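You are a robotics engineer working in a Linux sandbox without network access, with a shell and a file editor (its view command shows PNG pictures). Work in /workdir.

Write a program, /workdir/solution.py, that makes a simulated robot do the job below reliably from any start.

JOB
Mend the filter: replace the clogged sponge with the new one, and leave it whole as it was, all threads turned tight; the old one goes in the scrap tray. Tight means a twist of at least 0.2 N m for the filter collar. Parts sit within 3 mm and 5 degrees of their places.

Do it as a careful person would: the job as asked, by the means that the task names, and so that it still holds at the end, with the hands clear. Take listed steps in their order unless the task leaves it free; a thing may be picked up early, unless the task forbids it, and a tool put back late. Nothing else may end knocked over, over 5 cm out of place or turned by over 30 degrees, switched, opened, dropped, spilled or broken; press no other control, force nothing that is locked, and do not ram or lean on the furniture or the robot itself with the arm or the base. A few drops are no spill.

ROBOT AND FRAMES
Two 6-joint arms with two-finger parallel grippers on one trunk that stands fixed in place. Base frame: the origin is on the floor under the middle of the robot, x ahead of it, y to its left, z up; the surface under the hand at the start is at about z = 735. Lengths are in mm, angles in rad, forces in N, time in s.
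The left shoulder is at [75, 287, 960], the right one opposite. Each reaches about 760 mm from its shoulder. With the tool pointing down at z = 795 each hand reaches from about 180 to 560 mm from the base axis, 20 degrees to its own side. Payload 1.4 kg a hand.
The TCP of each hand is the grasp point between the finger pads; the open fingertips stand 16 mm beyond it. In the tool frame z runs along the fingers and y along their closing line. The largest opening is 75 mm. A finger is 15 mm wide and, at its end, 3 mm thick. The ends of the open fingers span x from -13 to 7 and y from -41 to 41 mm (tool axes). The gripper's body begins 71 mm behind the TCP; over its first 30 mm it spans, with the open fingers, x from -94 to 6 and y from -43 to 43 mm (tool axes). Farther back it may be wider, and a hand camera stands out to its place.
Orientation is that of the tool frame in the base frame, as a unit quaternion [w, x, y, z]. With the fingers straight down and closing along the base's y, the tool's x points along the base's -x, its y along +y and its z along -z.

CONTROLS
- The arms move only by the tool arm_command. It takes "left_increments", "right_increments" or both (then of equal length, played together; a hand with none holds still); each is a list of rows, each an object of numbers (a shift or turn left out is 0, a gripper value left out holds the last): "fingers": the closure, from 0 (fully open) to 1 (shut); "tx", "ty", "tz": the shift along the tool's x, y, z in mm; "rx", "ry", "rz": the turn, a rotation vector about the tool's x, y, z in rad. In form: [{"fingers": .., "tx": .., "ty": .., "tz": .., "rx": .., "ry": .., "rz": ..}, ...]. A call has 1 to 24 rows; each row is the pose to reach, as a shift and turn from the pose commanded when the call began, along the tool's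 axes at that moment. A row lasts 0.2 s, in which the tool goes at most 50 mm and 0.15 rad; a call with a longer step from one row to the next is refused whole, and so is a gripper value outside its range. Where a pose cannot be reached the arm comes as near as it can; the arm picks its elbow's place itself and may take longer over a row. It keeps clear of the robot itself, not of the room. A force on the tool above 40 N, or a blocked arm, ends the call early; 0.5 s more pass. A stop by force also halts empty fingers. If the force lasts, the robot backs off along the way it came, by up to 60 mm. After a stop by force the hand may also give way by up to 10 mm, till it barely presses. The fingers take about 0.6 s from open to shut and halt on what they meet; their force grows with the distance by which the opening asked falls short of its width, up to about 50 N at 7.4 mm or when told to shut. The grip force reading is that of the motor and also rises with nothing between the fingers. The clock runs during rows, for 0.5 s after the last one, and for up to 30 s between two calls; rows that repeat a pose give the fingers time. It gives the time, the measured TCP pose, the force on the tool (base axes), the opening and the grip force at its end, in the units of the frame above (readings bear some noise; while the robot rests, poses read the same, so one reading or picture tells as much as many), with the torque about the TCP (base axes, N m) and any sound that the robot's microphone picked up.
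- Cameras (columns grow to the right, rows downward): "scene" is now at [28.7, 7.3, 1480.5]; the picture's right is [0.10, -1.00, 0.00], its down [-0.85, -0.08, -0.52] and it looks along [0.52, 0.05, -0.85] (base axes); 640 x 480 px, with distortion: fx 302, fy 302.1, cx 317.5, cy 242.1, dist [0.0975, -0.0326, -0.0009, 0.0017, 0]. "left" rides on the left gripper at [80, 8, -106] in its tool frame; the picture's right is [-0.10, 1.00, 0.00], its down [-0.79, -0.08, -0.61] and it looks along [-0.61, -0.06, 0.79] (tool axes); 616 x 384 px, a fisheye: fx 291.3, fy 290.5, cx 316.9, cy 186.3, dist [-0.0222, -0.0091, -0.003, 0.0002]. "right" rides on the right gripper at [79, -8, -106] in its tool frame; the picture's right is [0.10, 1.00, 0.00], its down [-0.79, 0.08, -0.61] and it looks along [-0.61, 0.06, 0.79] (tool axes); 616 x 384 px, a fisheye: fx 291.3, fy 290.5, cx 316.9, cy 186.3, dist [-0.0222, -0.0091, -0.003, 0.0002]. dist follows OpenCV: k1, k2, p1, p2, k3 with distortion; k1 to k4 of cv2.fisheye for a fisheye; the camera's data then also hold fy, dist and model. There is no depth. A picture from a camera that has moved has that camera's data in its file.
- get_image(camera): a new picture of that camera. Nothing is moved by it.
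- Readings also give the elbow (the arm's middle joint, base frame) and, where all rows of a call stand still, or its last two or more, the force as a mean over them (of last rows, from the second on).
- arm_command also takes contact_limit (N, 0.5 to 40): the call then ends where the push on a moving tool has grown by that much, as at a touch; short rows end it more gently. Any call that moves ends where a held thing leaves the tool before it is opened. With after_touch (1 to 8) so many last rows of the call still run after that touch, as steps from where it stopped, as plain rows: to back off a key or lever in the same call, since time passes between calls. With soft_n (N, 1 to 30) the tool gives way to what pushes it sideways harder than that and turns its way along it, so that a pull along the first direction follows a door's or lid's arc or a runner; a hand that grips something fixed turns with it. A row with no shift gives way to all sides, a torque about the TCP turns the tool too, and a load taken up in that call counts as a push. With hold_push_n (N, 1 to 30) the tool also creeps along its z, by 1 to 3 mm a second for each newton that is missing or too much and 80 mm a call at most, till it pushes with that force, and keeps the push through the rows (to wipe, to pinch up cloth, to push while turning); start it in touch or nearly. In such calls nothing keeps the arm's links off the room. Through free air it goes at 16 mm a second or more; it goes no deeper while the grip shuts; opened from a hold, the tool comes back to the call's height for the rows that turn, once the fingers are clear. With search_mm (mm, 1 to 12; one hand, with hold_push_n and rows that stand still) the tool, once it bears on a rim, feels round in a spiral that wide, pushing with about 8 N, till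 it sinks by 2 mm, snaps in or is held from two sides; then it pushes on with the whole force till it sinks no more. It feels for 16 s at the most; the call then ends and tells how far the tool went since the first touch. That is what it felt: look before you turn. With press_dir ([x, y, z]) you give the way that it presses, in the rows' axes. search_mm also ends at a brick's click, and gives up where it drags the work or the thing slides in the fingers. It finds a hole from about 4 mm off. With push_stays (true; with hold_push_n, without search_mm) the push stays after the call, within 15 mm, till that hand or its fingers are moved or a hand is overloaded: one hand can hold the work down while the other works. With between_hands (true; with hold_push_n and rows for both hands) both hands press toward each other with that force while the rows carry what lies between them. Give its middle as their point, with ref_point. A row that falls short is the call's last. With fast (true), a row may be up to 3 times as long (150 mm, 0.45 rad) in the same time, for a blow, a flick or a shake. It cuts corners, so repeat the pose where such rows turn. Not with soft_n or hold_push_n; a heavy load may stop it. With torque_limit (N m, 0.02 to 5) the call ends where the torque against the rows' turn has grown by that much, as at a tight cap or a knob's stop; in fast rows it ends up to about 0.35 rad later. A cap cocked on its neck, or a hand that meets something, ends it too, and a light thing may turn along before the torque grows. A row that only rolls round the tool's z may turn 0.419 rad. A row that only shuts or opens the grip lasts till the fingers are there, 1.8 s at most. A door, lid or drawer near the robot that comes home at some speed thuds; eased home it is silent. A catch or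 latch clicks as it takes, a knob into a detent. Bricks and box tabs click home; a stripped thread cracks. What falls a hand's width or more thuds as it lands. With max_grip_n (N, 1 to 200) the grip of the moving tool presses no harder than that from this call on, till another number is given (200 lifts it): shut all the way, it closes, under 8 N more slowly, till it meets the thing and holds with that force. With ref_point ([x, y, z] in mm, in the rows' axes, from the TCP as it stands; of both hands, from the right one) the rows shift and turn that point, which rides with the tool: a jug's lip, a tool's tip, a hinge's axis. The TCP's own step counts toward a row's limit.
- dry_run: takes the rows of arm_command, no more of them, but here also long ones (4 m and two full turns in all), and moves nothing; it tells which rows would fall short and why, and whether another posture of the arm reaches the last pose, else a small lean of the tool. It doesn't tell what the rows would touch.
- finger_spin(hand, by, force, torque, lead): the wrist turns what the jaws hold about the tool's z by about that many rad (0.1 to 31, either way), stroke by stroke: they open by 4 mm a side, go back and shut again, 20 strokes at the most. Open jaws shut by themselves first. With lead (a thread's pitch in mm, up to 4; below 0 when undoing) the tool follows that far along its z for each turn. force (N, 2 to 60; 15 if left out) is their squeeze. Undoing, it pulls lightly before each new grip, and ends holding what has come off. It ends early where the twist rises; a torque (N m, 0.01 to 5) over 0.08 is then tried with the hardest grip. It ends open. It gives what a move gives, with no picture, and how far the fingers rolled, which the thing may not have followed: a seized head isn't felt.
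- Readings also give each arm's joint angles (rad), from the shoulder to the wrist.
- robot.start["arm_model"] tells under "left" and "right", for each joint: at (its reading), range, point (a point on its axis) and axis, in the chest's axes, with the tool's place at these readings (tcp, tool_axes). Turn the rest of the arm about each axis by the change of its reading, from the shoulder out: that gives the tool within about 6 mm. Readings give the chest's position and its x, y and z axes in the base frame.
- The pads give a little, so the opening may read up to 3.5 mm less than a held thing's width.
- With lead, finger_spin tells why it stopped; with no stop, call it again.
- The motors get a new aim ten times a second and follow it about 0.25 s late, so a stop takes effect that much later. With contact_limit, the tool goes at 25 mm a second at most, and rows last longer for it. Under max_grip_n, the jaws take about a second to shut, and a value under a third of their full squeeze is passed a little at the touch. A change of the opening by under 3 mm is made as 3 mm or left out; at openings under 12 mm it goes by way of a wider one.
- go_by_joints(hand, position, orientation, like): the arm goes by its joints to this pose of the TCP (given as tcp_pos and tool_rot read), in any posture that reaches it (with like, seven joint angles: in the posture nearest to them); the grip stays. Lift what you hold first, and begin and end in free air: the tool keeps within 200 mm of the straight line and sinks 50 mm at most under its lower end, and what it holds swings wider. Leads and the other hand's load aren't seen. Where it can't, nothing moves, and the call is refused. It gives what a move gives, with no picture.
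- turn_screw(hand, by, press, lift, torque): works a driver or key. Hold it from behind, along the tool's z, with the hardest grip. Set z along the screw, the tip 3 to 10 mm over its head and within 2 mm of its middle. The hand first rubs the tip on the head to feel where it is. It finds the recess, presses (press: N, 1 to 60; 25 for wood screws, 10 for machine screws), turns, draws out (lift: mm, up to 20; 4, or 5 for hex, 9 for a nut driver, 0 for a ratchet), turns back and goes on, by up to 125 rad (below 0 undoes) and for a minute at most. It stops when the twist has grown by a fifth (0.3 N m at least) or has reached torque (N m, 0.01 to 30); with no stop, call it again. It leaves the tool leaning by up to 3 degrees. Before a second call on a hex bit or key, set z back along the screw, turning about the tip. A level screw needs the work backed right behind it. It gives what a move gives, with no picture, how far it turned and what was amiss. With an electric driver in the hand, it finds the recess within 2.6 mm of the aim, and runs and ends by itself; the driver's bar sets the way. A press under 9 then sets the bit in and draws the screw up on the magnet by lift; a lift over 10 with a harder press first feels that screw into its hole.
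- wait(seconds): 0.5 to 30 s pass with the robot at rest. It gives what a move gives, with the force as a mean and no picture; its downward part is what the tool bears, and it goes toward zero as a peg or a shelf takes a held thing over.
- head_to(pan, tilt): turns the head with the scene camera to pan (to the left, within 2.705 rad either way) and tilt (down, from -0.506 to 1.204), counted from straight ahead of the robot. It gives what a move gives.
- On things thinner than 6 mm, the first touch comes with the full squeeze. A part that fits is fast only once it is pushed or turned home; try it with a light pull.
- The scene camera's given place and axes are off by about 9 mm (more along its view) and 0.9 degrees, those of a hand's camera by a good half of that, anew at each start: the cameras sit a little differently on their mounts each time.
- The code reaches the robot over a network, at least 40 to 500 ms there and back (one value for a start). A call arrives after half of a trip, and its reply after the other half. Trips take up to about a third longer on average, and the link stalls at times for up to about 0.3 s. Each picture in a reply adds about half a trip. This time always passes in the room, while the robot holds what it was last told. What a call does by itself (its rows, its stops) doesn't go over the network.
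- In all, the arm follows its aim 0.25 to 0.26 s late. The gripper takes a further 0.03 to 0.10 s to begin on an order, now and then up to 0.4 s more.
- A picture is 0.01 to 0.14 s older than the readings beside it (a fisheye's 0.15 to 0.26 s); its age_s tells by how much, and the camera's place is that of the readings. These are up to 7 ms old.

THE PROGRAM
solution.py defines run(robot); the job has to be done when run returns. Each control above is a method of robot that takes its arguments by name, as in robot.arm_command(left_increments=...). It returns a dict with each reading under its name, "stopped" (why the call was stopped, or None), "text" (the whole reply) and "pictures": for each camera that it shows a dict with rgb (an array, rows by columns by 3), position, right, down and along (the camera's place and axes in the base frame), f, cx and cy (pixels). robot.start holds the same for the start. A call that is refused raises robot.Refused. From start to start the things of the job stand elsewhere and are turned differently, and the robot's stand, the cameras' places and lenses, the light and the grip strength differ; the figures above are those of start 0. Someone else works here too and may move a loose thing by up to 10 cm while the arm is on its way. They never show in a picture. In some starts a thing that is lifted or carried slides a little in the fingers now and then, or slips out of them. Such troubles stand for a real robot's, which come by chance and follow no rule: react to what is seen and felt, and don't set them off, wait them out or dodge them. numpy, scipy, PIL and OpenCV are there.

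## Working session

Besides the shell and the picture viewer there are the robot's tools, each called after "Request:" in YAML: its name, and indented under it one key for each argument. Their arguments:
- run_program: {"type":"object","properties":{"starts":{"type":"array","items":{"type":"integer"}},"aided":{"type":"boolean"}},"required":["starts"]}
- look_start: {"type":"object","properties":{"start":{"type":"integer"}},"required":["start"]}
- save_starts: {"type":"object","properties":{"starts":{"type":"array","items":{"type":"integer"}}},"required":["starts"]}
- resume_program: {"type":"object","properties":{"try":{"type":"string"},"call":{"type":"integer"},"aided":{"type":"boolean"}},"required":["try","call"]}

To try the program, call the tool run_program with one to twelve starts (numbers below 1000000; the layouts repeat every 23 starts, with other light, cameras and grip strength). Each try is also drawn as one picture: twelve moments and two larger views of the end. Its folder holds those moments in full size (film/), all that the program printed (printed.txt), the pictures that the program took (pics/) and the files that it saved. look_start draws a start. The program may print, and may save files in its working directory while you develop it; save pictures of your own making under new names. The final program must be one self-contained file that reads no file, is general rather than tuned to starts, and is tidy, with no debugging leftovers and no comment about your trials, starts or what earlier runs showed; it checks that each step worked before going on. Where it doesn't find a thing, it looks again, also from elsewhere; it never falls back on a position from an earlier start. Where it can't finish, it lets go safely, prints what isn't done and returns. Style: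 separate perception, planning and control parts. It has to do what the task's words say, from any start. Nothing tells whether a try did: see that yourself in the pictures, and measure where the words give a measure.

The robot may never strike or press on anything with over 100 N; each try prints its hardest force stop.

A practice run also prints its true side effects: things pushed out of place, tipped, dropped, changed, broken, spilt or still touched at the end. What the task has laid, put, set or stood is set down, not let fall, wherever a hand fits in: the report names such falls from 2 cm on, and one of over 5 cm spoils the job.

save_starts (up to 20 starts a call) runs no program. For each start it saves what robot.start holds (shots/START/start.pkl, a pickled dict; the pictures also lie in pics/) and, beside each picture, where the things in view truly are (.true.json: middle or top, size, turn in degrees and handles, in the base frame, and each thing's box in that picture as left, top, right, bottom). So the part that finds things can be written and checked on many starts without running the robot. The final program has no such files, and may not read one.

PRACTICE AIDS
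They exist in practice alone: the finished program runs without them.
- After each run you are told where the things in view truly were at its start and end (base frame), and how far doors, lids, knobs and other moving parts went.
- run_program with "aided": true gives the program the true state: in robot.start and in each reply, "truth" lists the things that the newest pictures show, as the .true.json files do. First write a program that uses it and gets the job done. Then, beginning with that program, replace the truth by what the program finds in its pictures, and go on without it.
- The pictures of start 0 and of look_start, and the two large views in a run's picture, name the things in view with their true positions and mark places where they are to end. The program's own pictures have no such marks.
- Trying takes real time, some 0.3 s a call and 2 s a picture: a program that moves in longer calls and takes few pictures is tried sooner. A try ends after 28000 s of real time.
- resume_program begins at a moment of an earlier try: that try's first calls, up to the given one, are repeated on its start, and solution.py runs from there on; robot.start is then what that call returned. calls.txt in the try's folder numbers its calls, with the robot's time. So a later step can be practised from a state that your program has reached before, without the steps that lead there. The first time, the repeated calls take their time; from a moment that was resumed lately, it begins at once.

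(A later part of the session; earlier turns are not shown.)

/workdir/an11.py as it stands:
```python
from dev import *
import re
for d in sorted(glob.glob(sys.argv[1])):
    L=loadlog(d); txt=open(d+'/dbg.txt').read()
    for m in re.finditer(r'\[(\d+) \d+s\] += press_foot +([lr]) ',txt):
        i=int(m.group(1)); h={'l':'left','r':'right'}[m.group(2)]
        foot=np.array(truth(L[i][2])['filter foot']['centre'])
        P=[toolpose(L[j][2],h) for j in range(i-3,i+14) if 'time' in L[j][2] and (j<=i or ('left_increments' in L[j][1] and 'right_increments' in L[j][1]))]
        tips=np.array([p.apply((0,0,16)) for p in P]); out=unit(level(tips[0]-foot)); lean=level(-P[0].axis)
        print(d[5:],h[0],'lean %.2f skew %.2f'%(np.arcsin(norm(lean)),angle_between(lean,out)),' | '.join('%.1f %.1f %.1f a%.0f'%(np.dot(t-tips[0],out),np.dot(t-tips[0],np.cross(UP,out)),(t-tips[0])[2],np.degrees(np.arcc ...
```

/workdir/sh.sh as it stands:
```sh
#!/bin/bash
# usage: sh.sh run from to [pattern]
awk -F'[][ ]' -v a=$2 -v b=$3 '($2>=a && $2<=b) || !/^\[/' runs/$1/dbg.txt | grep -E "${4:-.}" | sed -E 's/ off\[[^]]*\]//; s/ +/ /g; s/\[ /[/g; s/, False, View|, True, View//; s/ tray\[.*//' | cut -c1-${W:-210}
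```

```bash
cd /workdir && ./py an11.py 'runs/021*' 2>&1 | tail -20 | cut -c1-260; for s in 57 60 46 48; do echo == $s; n=$(grep -n "fit_tube()" runs/021_start$s/dbg.txt | head -1 | cut -d: -f1); tail -n +$n runs/021_start$s/dbg.txt | grep -E "bear|snap|load_height|lifts_foot|TROUBLE|level|reach" | head -16 | sed -E 's/ +/ /g' | cut -c1-250; done
```

```text
021_start46 r lean 0.56 skew 0.48 -2.6 -0.9 -12.9 a1 | -0.2 -3.5 -17.1 a0 | -0.4 -2.7 -17.2 a0
021_start47 r lean 0.58 skew 0.40 4.5 5.6 -16.5 a0 | 6.9 3.2 -20.4 a-0
021_start48 l lean 0.68 skew 0.01 -1.9 -2.3 -13.3 a0 | 1.1 -2.1 -16.5 a-0 | 0.5 -1.9 -16.3 a-0 | 0.8 -2.2 -16.7 a-0
021_start51 l lean 0.72 skew 0.10 -2.6 2.8 -12.2 a-0 | -1.0 4.8 -15.5 a-1 | -1.5 4.8 -15.5 a-1 | -1.9 4.7 -15.4 a-1 | -1.5 4.1 -15.6 a-1
021_start52 r lean 0.70 skew 0.05 0.4 -7.4 -14.9 a-0 | 3.2 -8.2 -18.0 a-1 | 4.1 -9.0 -18.9 a-0 | 10.9 -8.8 -27.0 a-3 | 11.8 -9.4 -28.8 a-3
021_start53 r lean 0.56 skew 0.72 0.1 -1.3 -14.5 a1 | 2.3 1.0 -17.1 a0 | 2.2 0.3 -17.0 a1
021_start57 r lean 0.58 skew 0.79 0.3 0.6 -12.6 a-0 | 3.2 2.0 -16.5 a-1 | 3.5 2.4 -16.8 a-1
021_start60 l lean 0.71 skew 0.72 0.4 1.6 -13.0 a-0 | 3.0 -0.6 -17.6 a-1 | 3.2 0.2 -17.7 a-1
021_start64 r lean 0.53 skew 0.70 1.3 -0.3 -14.9 a0 | 4.2 -1.8 -19.0 a-1 | 3.4 -2.0 -18.5 a-0 | 2.3 -2.3 -18.5 a-0
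021_start66 r lean 0.52 skew 0.70 -0.7 2.4 -13.3 a1 | 1.1 1.9 -15.6 a0 | 0.7 2.0 -15.5 a1
== 57
[402 821s] = load_height(left) 119.0 l [447.2 59. 937.2] F[-1.1 1.4 4.5] T[-6 6 -1] w20.0 g55.7 foot[445,55,805]y-112t0 tube[440,57,909]y172t0
[404 826s] = load_height(left) 113.9 l [451.8 56.2 931.9] F[-0.2 1.4 1. ] T[-3 0 -1] w20.0 g56.3 foot[445,55,805]y-111t0 tube[445,54,902]y172t1
[404 826s] = load_height(left) 113.9 l [451.8 56.2 931.9] F[-0.2 1.4 1. ] T[-3 0 -1] w20.0 g56.3 foot[445,55,805]y-111t0 tube[445,54,902]y172t1
[405 828s] = bear(list, [-0. -0. -8.]) l [452.2 55.6 923.8] F[0.1 0. 7.4] T[-5 4 -3] w20.0 g56.5 foot[445,55,805]y-111t0 collar[445,55,842]y-166t0 tube[445,54,896]y172t1
[406 829s] = bear(list, [ -0. -0. -14.]) l [452.3 55.8 922.5] F[ 5.5 -4. 15.5] T[-2 9 2] w20.0 g56.3 foot[445,55,805]y-111t0 collar[445,55,842]y-166t0 tube[445,54,896]y172t1
[407 830s] = bear(list, [ -0. -0. -20.]) l [452.6 56.8 921.2] F[-0.1 0.9 17.2] T[ 0 10 4] w20.0 g55.9 foot[445,55,805]y-111t0 collar[445,55,842]y-166t0 tube[445,54,895]y172t1
[408 832s] TEXT ['heard: snap']
[408 832s] = bear(list, [ -0. -0. -26.]) l [451.3 56.7 918. ] F[ 1.1 0.2 24.5] T[-35 -8 -2] w20.0 g56.4 foot[445,55,805]y-111t0 collar[445,55,842]y-166t0 tube[445,54,895]y172t1
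[409 833s] = bear(list, [ -0. -0. -32.]) l [451.4 56.8 916.9] F[ 2. -1.5 28.5] T[-33 -7 2] w20.0 g56.4 foot[445,55,805]y-111t0 collar[445,55,842]y-166t0 tube[445,54,895]y172t1
[411 834s] lifts_foot(left, lift tube, [-2. 0. 72.8]/[8. 0.])
[414 838s] = lifts_foot True l [453.2 55.8 924.2] F[-0.7 0.1 0. ] T[-15 -12 -1] w20.0 g55.6 foot[445,55,805]y-111t0 new[444,55,809]y174t0 collar[445,55,842]y-166t0 tube[446,54,895]y173t1 clogged[679,81,773]y24t0
[417 842s] TEXT ['left hand out of reach, approached as far as the arm can: row 5 (row 5: joint 4 at its end (1 is at the shoulder); short by 5.0 mm and 0.0 rad)']
[417 842s] TROUBLE in fit_tube : a pose was out of reach
[453 897s] = load_height(left) 120.0 l [ 448.6 54.2 1018. ] F[-3.5 2.7 -8.6] T[-1 -7 6] w20.0 g56.1 foot[430,60,898]y-112t1 tube[430,59,988]y172t1
[455 902s] = load_height(left) 113.6 l [ 448.4 53.6 1011. ] F[-3.1 1.8 -9.5] T[-8 -8 -2] w20.0 g56.6 foot[428,62,890]y-112t2 tube[430,60,980]y172t2
[455 902s] = load_height(left) 113.6 l [ 448.4 53.6 1011. ] F[-3.1 1.8 -9.5] T[-8 -8 -2] w20.0 g56.6 foot[428,62,890]y-112t2 tube[430,60,980]y172t2
== 60
[321 699s] = load_height(right) 124.4 r [407.3 -94.4 937.2] F[ 0.7 -0.2 5.1] T[-11 18 -5] w19.8 g53.7 foot[445,-93,805]y169t0 tube[441,-96,909]y-79t10
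[323 704s] = load_height(right) 123.9 r [406. -93.3 937.2] F[ 0.6 -0.7 3. ] T[-8 4 2] w19.8 g53.3 foot[445,-93,805]y169t0 tube[441,-97,909]y-79t10
[325 710s] = load_height(right) 125.0 r [407. -92.8 937.6] F[2.2 0.6 3.6] T[-5 4 -1] w19.8 g53.1 foot[445,-93,805]y169t0 tube[442,-96,909]y-79t10
[325 710s] = load_height(right) 125.0 r [407. -92.8 937.6] F[2.2 0.6 3.6] T[-5 4 -1] w19.8 g53.1 foot[445,-93,805]y169t0 tube[442,-96,909]y-79t10
[326 712s] = bear(list, [-0. -0. -8.]) r [406.3 -93. 935.9] F[ 3.5 1.9 13.8] T[-18 21 -1] w19.8 g53.0 foot[445,-93,805]y169t0 collar[445,-93,842]y-129t0 tube[442,-96,909]y-79t10
[327 713s] = bear(list, [ -0. -0. -14.]) r [405.8 -93.2 934.4] F[ 1.7 0. 18.2] T[-18 18 -3] w19.8 g53.1 foot[445,-93,805]y169t0 collar[445,-93,842]y-129t0 tube[442,-96,909]y-79t10
[328 714s] = bear(list, [ -0. -0. -20.]) r [405.2 -93.4 932.8] F[-1. -0.4 21.5] T[-13 11 -4] w19.8 g52.6 foot[445,-93,805]y169t0 collar[445,-93,842]y-129t0 tube[442,-96,909]y-79t10
[329 716s] = bear(list, [ -0. -0. -26.]) r [403.3 -94.3 926.3] F[-0.5 -1.6 26. ] T[-11 9 -6] w19.8 g53.4 foot[445,-93,805]y169t0 collar[445,-93,842]y-129t0 tube[442,-96,909]y-79t10
[330 717s] = bear(list, [ -0. -0. -32.]) r [402.8 -95.3 924.9] F[ 1.2 -0.6 32.5] T[-15 13 -3] w19.8 g52.9 foot[445,-93,805]y169t0 collar[445,-93,842]y-129t0 tube[442,-96,909]y-79t10
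[332 719s] lifts_foot(right, lift tube, [-9.2 0. 68.7]/[18.9 0. ])
[334 721s] = lifts_foot False r [409.5 -91.7 949.7] F[-0.3 0.8 -0.4] T[ 2 -3 -7] w19.8 g53.3 foot[445,-93,805]y169t0 new[445,-94,809]y152t0 collar[445,-93,842]y-129t0 tube[445,-95,921]y-79t11 clogged[424,72,773]y-86t0
[334 721s] TROUBLE in fit_tube : the lift tube doesn't hold
[348 745s] = load_height(right) 121.7 r [403.5 -95.9 933.6] F[-0.4 -1. 5.7] T[ -9 10 -10] w19.8 g52.9 foot[445,-93,805]y169t0 tube[437,-98,906]y-79t10
[350 750s] = load_height(right) 120.6 r [402. -95.1 933.3] F[-0.7 -1.7 3.4] T[-10 1 -3] w19.8 g53.5 foot[445,-93,805]y169t0 tube[437,-99,906]y-79t11
[352 756s] = load_height(right) 121.5 r [403. -94.6 933.8] F[2.9 0.6 4.7] T[-9 11 3] w19.8 g53.4 foot[445,-93,805]y169t0 tube[437,-98,906]y-79t11
[352 756s] = load_height(right) 121.5 r [403. -94.6 933.8] F[2.9 0.6 4.7] T[-9 11 3] w19.8 g53.4 foot[445,-93,805]y169t0 tube[437,-98,906]y-79t11
== 46
[369 740s] = load_height(left) 112.1 l [426.9 52.6 928. ] F[ 3.9 -3.3 2.1] T[4 2 0] w19.9 g50.2 foot[427,56,805]y171t0 tube[425,57,898]y-56t2
[369 740s] = load_height(left) 112.1 l [426.9 52.6 928. ] F[ 3.9 -3.3 2.1] T[4 2 0] w19.9 g50.2 foot[427,56,805]y171t0 tube[425,57,898]y-56t2
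[370 742s] = bear(list, [-0. -0. -8.]) l [426.5 52.2 923.5] F[-0.5 1.7 6. ] T[ 3 10 0] w19.9 g49.7 foot[427,56,805]y171t0 collar[427,56,842]y-166t0 tube[425,57,896]y-56t2
[371 743s] = bear(list, [ -0. -0. -14.]) l [426.3 51.8 921.8] F[ 2.4 -1.8 12. ] T[ 8 15 0] w19.9 g50.7 foot[427,56,805]y171t0 collar[427,56,842]y-166t0 tube[425,56,895]y-56t2
[372 745s] = bear(list, [ -0. -0. -20.]) l [426. 51.6 920.3] F[ 0.6 -0.2 15.9] T[ 1 17 0] w19.9 g49.8 foot[427,56,805]y171t0 collar[427,56,842]y-166t0 tube[425,56,895]y-56t2
[373 746s] TEXT ['heard: snap']
[373 746s] = bear(list, [ -0. -0. -26.]) l [427. 51. 918.1] F[-1.1 1.1 22. ] T[ 5 46 -4] w19.9 g50.2 foot[427,56,805]y171t0 collar[427,56,842]y-166t0 tube[426,56,895]y-56t1
[374 747s] = bear(list, [ -0. -0. -32.]) l [425.3 52. 913. ] F[-2.2 2.2 24.7] T[ 6 39 -1] w19.9 g49.5 foot[427,56,805]y171t0 collar[427,56,842]y-166t0 tube[426,56,895]y-56t1
[376 749s] lifts_foot(left, lift tube, [-6.5 0. 71.1]/[15.5 0. ])
[379 753s] = lifts_foot True l [424.6 54.5 924.2] F[ 0.5 -0.1 1.9] T[-5 -5 1] w19.9 g49.8 foot[421,59,805]y171t0 new[422,59,809]y-21t0 collar[421,59,842]y-166t0 tube[422,59,895]y-56t0 clogged[562,228,773]y-40t0
[383 757s] level lift tube 108.77 m0.78 q0.82 [ 0.1 0.3 108.8] foot[421,59,805]y171t0 tube[421,59,895]y-56t0
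== 48
[346 748s] = load_height(right) 111.9 r [358.7 -78.2 930.1] F[ 2.9 0.8 -1. ] T[ 0 -1 3] w19.8 g53.4 foot[339,-85,805]y172t0 tube[338,-87,901]y-120t2
[346 748s] = load_height(right) 111.9 r [358.7 -78.2 930.1] F[ 2.9 0.8 -1. ] T[ 0 -1 3] w19.8 g53.4 foot[339,-85,805]y172t0 tube[338,-87,901]y-120t2
[347 750s] = bear(list, [-0. -0. -8.]) r [358.8 -77.8 925.8] F[0. 0. 1.4] T[-4 1 -1] w19.8 g54.3 foot[338,-86,805]y172t0 collar[338,-86,842]y94t0 tube[338,-87,897]y-120t2
[348 752s] = bear(list, [ -0. -0. -14.]) r [358.5 -78.1 923.9] F[1.3 0.2 7.1] T[-7 4 4] w19.8 g54.3 foot[338,-86,805]y172t0 collar[338,-86,842]y94t0 tube[338,-87,896]y-120t2
[349 753s] = bear(list, [ -0. -0. -20.]) r [358.8 -78.6 923.1] F[ 2.6 2. 16.6] T[-5 -3 2] w19.8 g54.0 foot[338,-86,805]y172t0 collar[338,-86,842]y94t0 tube[337,-87,896]y-120t2
[350 755s] = bear(list, [ -0. -0. -26.]) r [357.6 -79. 921.6] F[ 1.4 1.4 19.7] T[-9 -4 2] w19.8 g54.3 foot[338,-86,805]y172t0 collar[338,-86,842]y94t0 tube[337,-87,895]y-120t2
[351 756s] TEXT ['heard: snap']
[351 756s] = bear(list, [ -0. -0. -32.]) r [356.9 -78.6 918.9] F[ 1.7 1.2 25.8] T[-18 4 1] w19.8 g54.2 foot[338,-86,805]y172t0 collar[338,-86,842]y94t0 tube[338,-86,895]y-120t1
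[353 758s] lifts_foot(right, lift tube, [-3.6 0. 72.5]/[12.9 0. ])
[356 762s] = lifts_foot True r [353.4 -81. 924.4] F[0.5 0. 0.5] T[-3 -2 4] w19.8 g54.2 foot[330,-92,806]y172t1 new[331,-93,810]y27t1 collar[331,-92,843]y94t1 tube[331,-92,895]y-120t1 clogged[486,140,773]y-85t0
[360 767s] level lift tube 108.36 m0.75 q0.78 [ -0.2 0.5 108.4] foot[330,-92,805]y173t0 tube[330,-92,895]y-120t0
```

```bash
cd /workdir && W=240 ./sh.sh 021_start64 183 196; echo; W=240 ./sh.sh 021_start66 200 212;  grep -h "as far as" runs/021*/dbg.txt | cut -c1-260 | head -20
```

```text
[183 418s] = sight(left, collar, 135.00) ok Body([345.4 -41.8 742.8]/[-0.1 -0.2] m0.92 q0.85) -> [346.6 -41.1 743.3] sh[-5.8 2.1] collar[355,-34,752]y-73t0
[183 418s] = transfer(collar, (0.25, 0.12, 0.36)) (left, [-3.5 0. 19. ]/[14.2 0. ])
[183 418s] take(left, collar, [-3.5 0. 19. ]/[14.2 0. ])
[185 422s] = sight(left, collar, 24.00) ok Body([345. -39. 746.6]/[0.8 -1. ] m0.94 q0.70) -> [346.6 -41.1 746.1] sh[-5.1 1. ] collar[355,-34,752]y-73t0
[189 432s] = settle([344.3 -38.4 765.1]/[9.1 -10.9], 1.50) err [-0.1 -1. -0.1] 0.002
[190 432s] = sight(left, collar, 6.00) ok Body([345.7 -41.3 745.9]/[0.6 -0.2] m0.94 q0.67) -> [346.4 -41.9 745.4] sh[-5.1 1. ] collar[355,-34,752]y-73t0
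[191 433s] TEXT ['stopped in row 1 (left hand): the force on the tool passed its limit at 40 N (the readings are from after the stop); the commanded pose is now the measured one']
[191 433s] TROUBLE in clasp : stopped in row 1 (left hand): the force on the tool passed its limit at 40 N (the readings are from after the stop); the commanded pose is now the measured one
[191 433s] recover()
[194 439s] fit_collar()
[194 439s] = transfer(collar, (0.25, 0.12, 0.36)) (left, [-3.5 0. 19. ]/[14.2 0. ])
[194 439s] inspect(left, collar)
[196 442s] = sight(left, collar, 135.00) ok Body([347.6 -45.8 743.5]/[-0.2 -0. ] m0.93 q0.86) -> [346.4 -41.9 743.6] sh[-6.3 4.9] collar[356,-35,752]y-73t0
[196 442s] = transfer(collar, (0.25, 0.12, 0.36)) (left, [-3.5 0. 19. ]/[14.2 0. ])
[196 442s] take(left, collar, [-3.5 0. 19. ]/[14.2 0. ])

[201 399s] = settle([285.8 -77.4 754.9]/[10.1 10. ], 1.50) err [1.2 0.8 6.5] 0.002
[202 399s] = sight(right, collar, 6.00) ok Body([287. -75.6 736.2]/[0.8 7.9] m0.82 q0.59) -> [286.1 -74.9 736.7] sh[-18. 5.5] collar[295,-87,752]y-38t0
[205 406s] = settle([283.6 -77.3 755.7]/[10.1 10. ], 1.50) err [0.1 -0.6 2.6] 0.006
[206 406s] = sight(right, collar, 6.00) ok Body([284. -77. 733.1]/[0.6 8.4] m0.82 q0.59) -> [283.1 -76.2 733.6] sh[-18. 5.5] collar[295,-87,752]y-38t0
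[207 407s] TEXT ['stopped in row 1 (right hand): the force on the tool passed its limit at 40 N (the readings are from after the stop); the commanded pose is now the measured one']
[207 407s] TROUBLE in clasp : stopped in row 1 (right hand): the force on the tool passed its limit at 40 N (the readings are from after the stop); the commanded pose is now the measured one
[207 407s] recover()
[210 412s] fit_collar()
[210 412s] = transfer(collar, (0.25, 0.12, 0.36)) None
[210 412s] inspect(left, collar)
[45 90s]  TEXT ['right hand out of reach, approached as far as the arm can: row 4 (row 4: the arm would meet the other arm; short by 11.0 mm and 0.0 rad)']
[48 93s]  TEXT ['right hand out of reach, approached as far as the arm can: row 3 (row 3: the arm would meet the other arm; short by 5.0 mm and 0.0 rad)']
[15 36s]    TEXT ["left hand out of reach, approached as far as the arm can: row 1 (row 1: the arm would meet the robot's body; short by 7.0 mm and 0.035 rad)"]
[165 361s]   TEXT ["right hand out of reach, approached as far as the arm can: row 9 (row 9: the arm would meet the robot's body; short by 5.0 mm and 0.035 rad)"]
[173 379s]    TEXT ["right hand out of reach, approached as far as the arm can: row 9 (row 9: the arm would meet the robot's body; short by 3.0 mm and 0.017 rad)"]
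[180 394s]    TEXT ["right hand out of reach, approached as far as the arm can: row 9 (row 9: the arm would meet the robot's body; short by 5.0 mm and 0.017 rad)"]
[327 675s]   TEXT ['left hand out of reach, approached as far as the arm can: row 14 (row 14: joint 4 at its end (1 is at the shoulder); short by 2.0 mm and 0.07 rad)']
[417 842s]  TEXT ['left hand out of reach, approached as far as the arm can: row 5 (row 5: joint 4 at its end (1 is at the shoulder); short by 5.0 mm and 0.0 rad)']
[466 916s]  TEXT ['left hand out of reach, approached as far as the arm can: row 6 (row 6: joint 4 at its end (1 is at the shoulder); short by 9.0 mm and 0.052 rad)']
[471 934s]    TEXT ["left hand out of reach, approached as far as the arm can: row 20 (row 20: the arm would meet the robot's body; short by 3.0 mm and 0.017 rad)"]
[476 943s]    TEXT ["left hand out of reach, approached as far as the arm can: row 5 (row 5: the arm would meet the robot's body; short by 23.0 mm and 0.017 rad)"]
```

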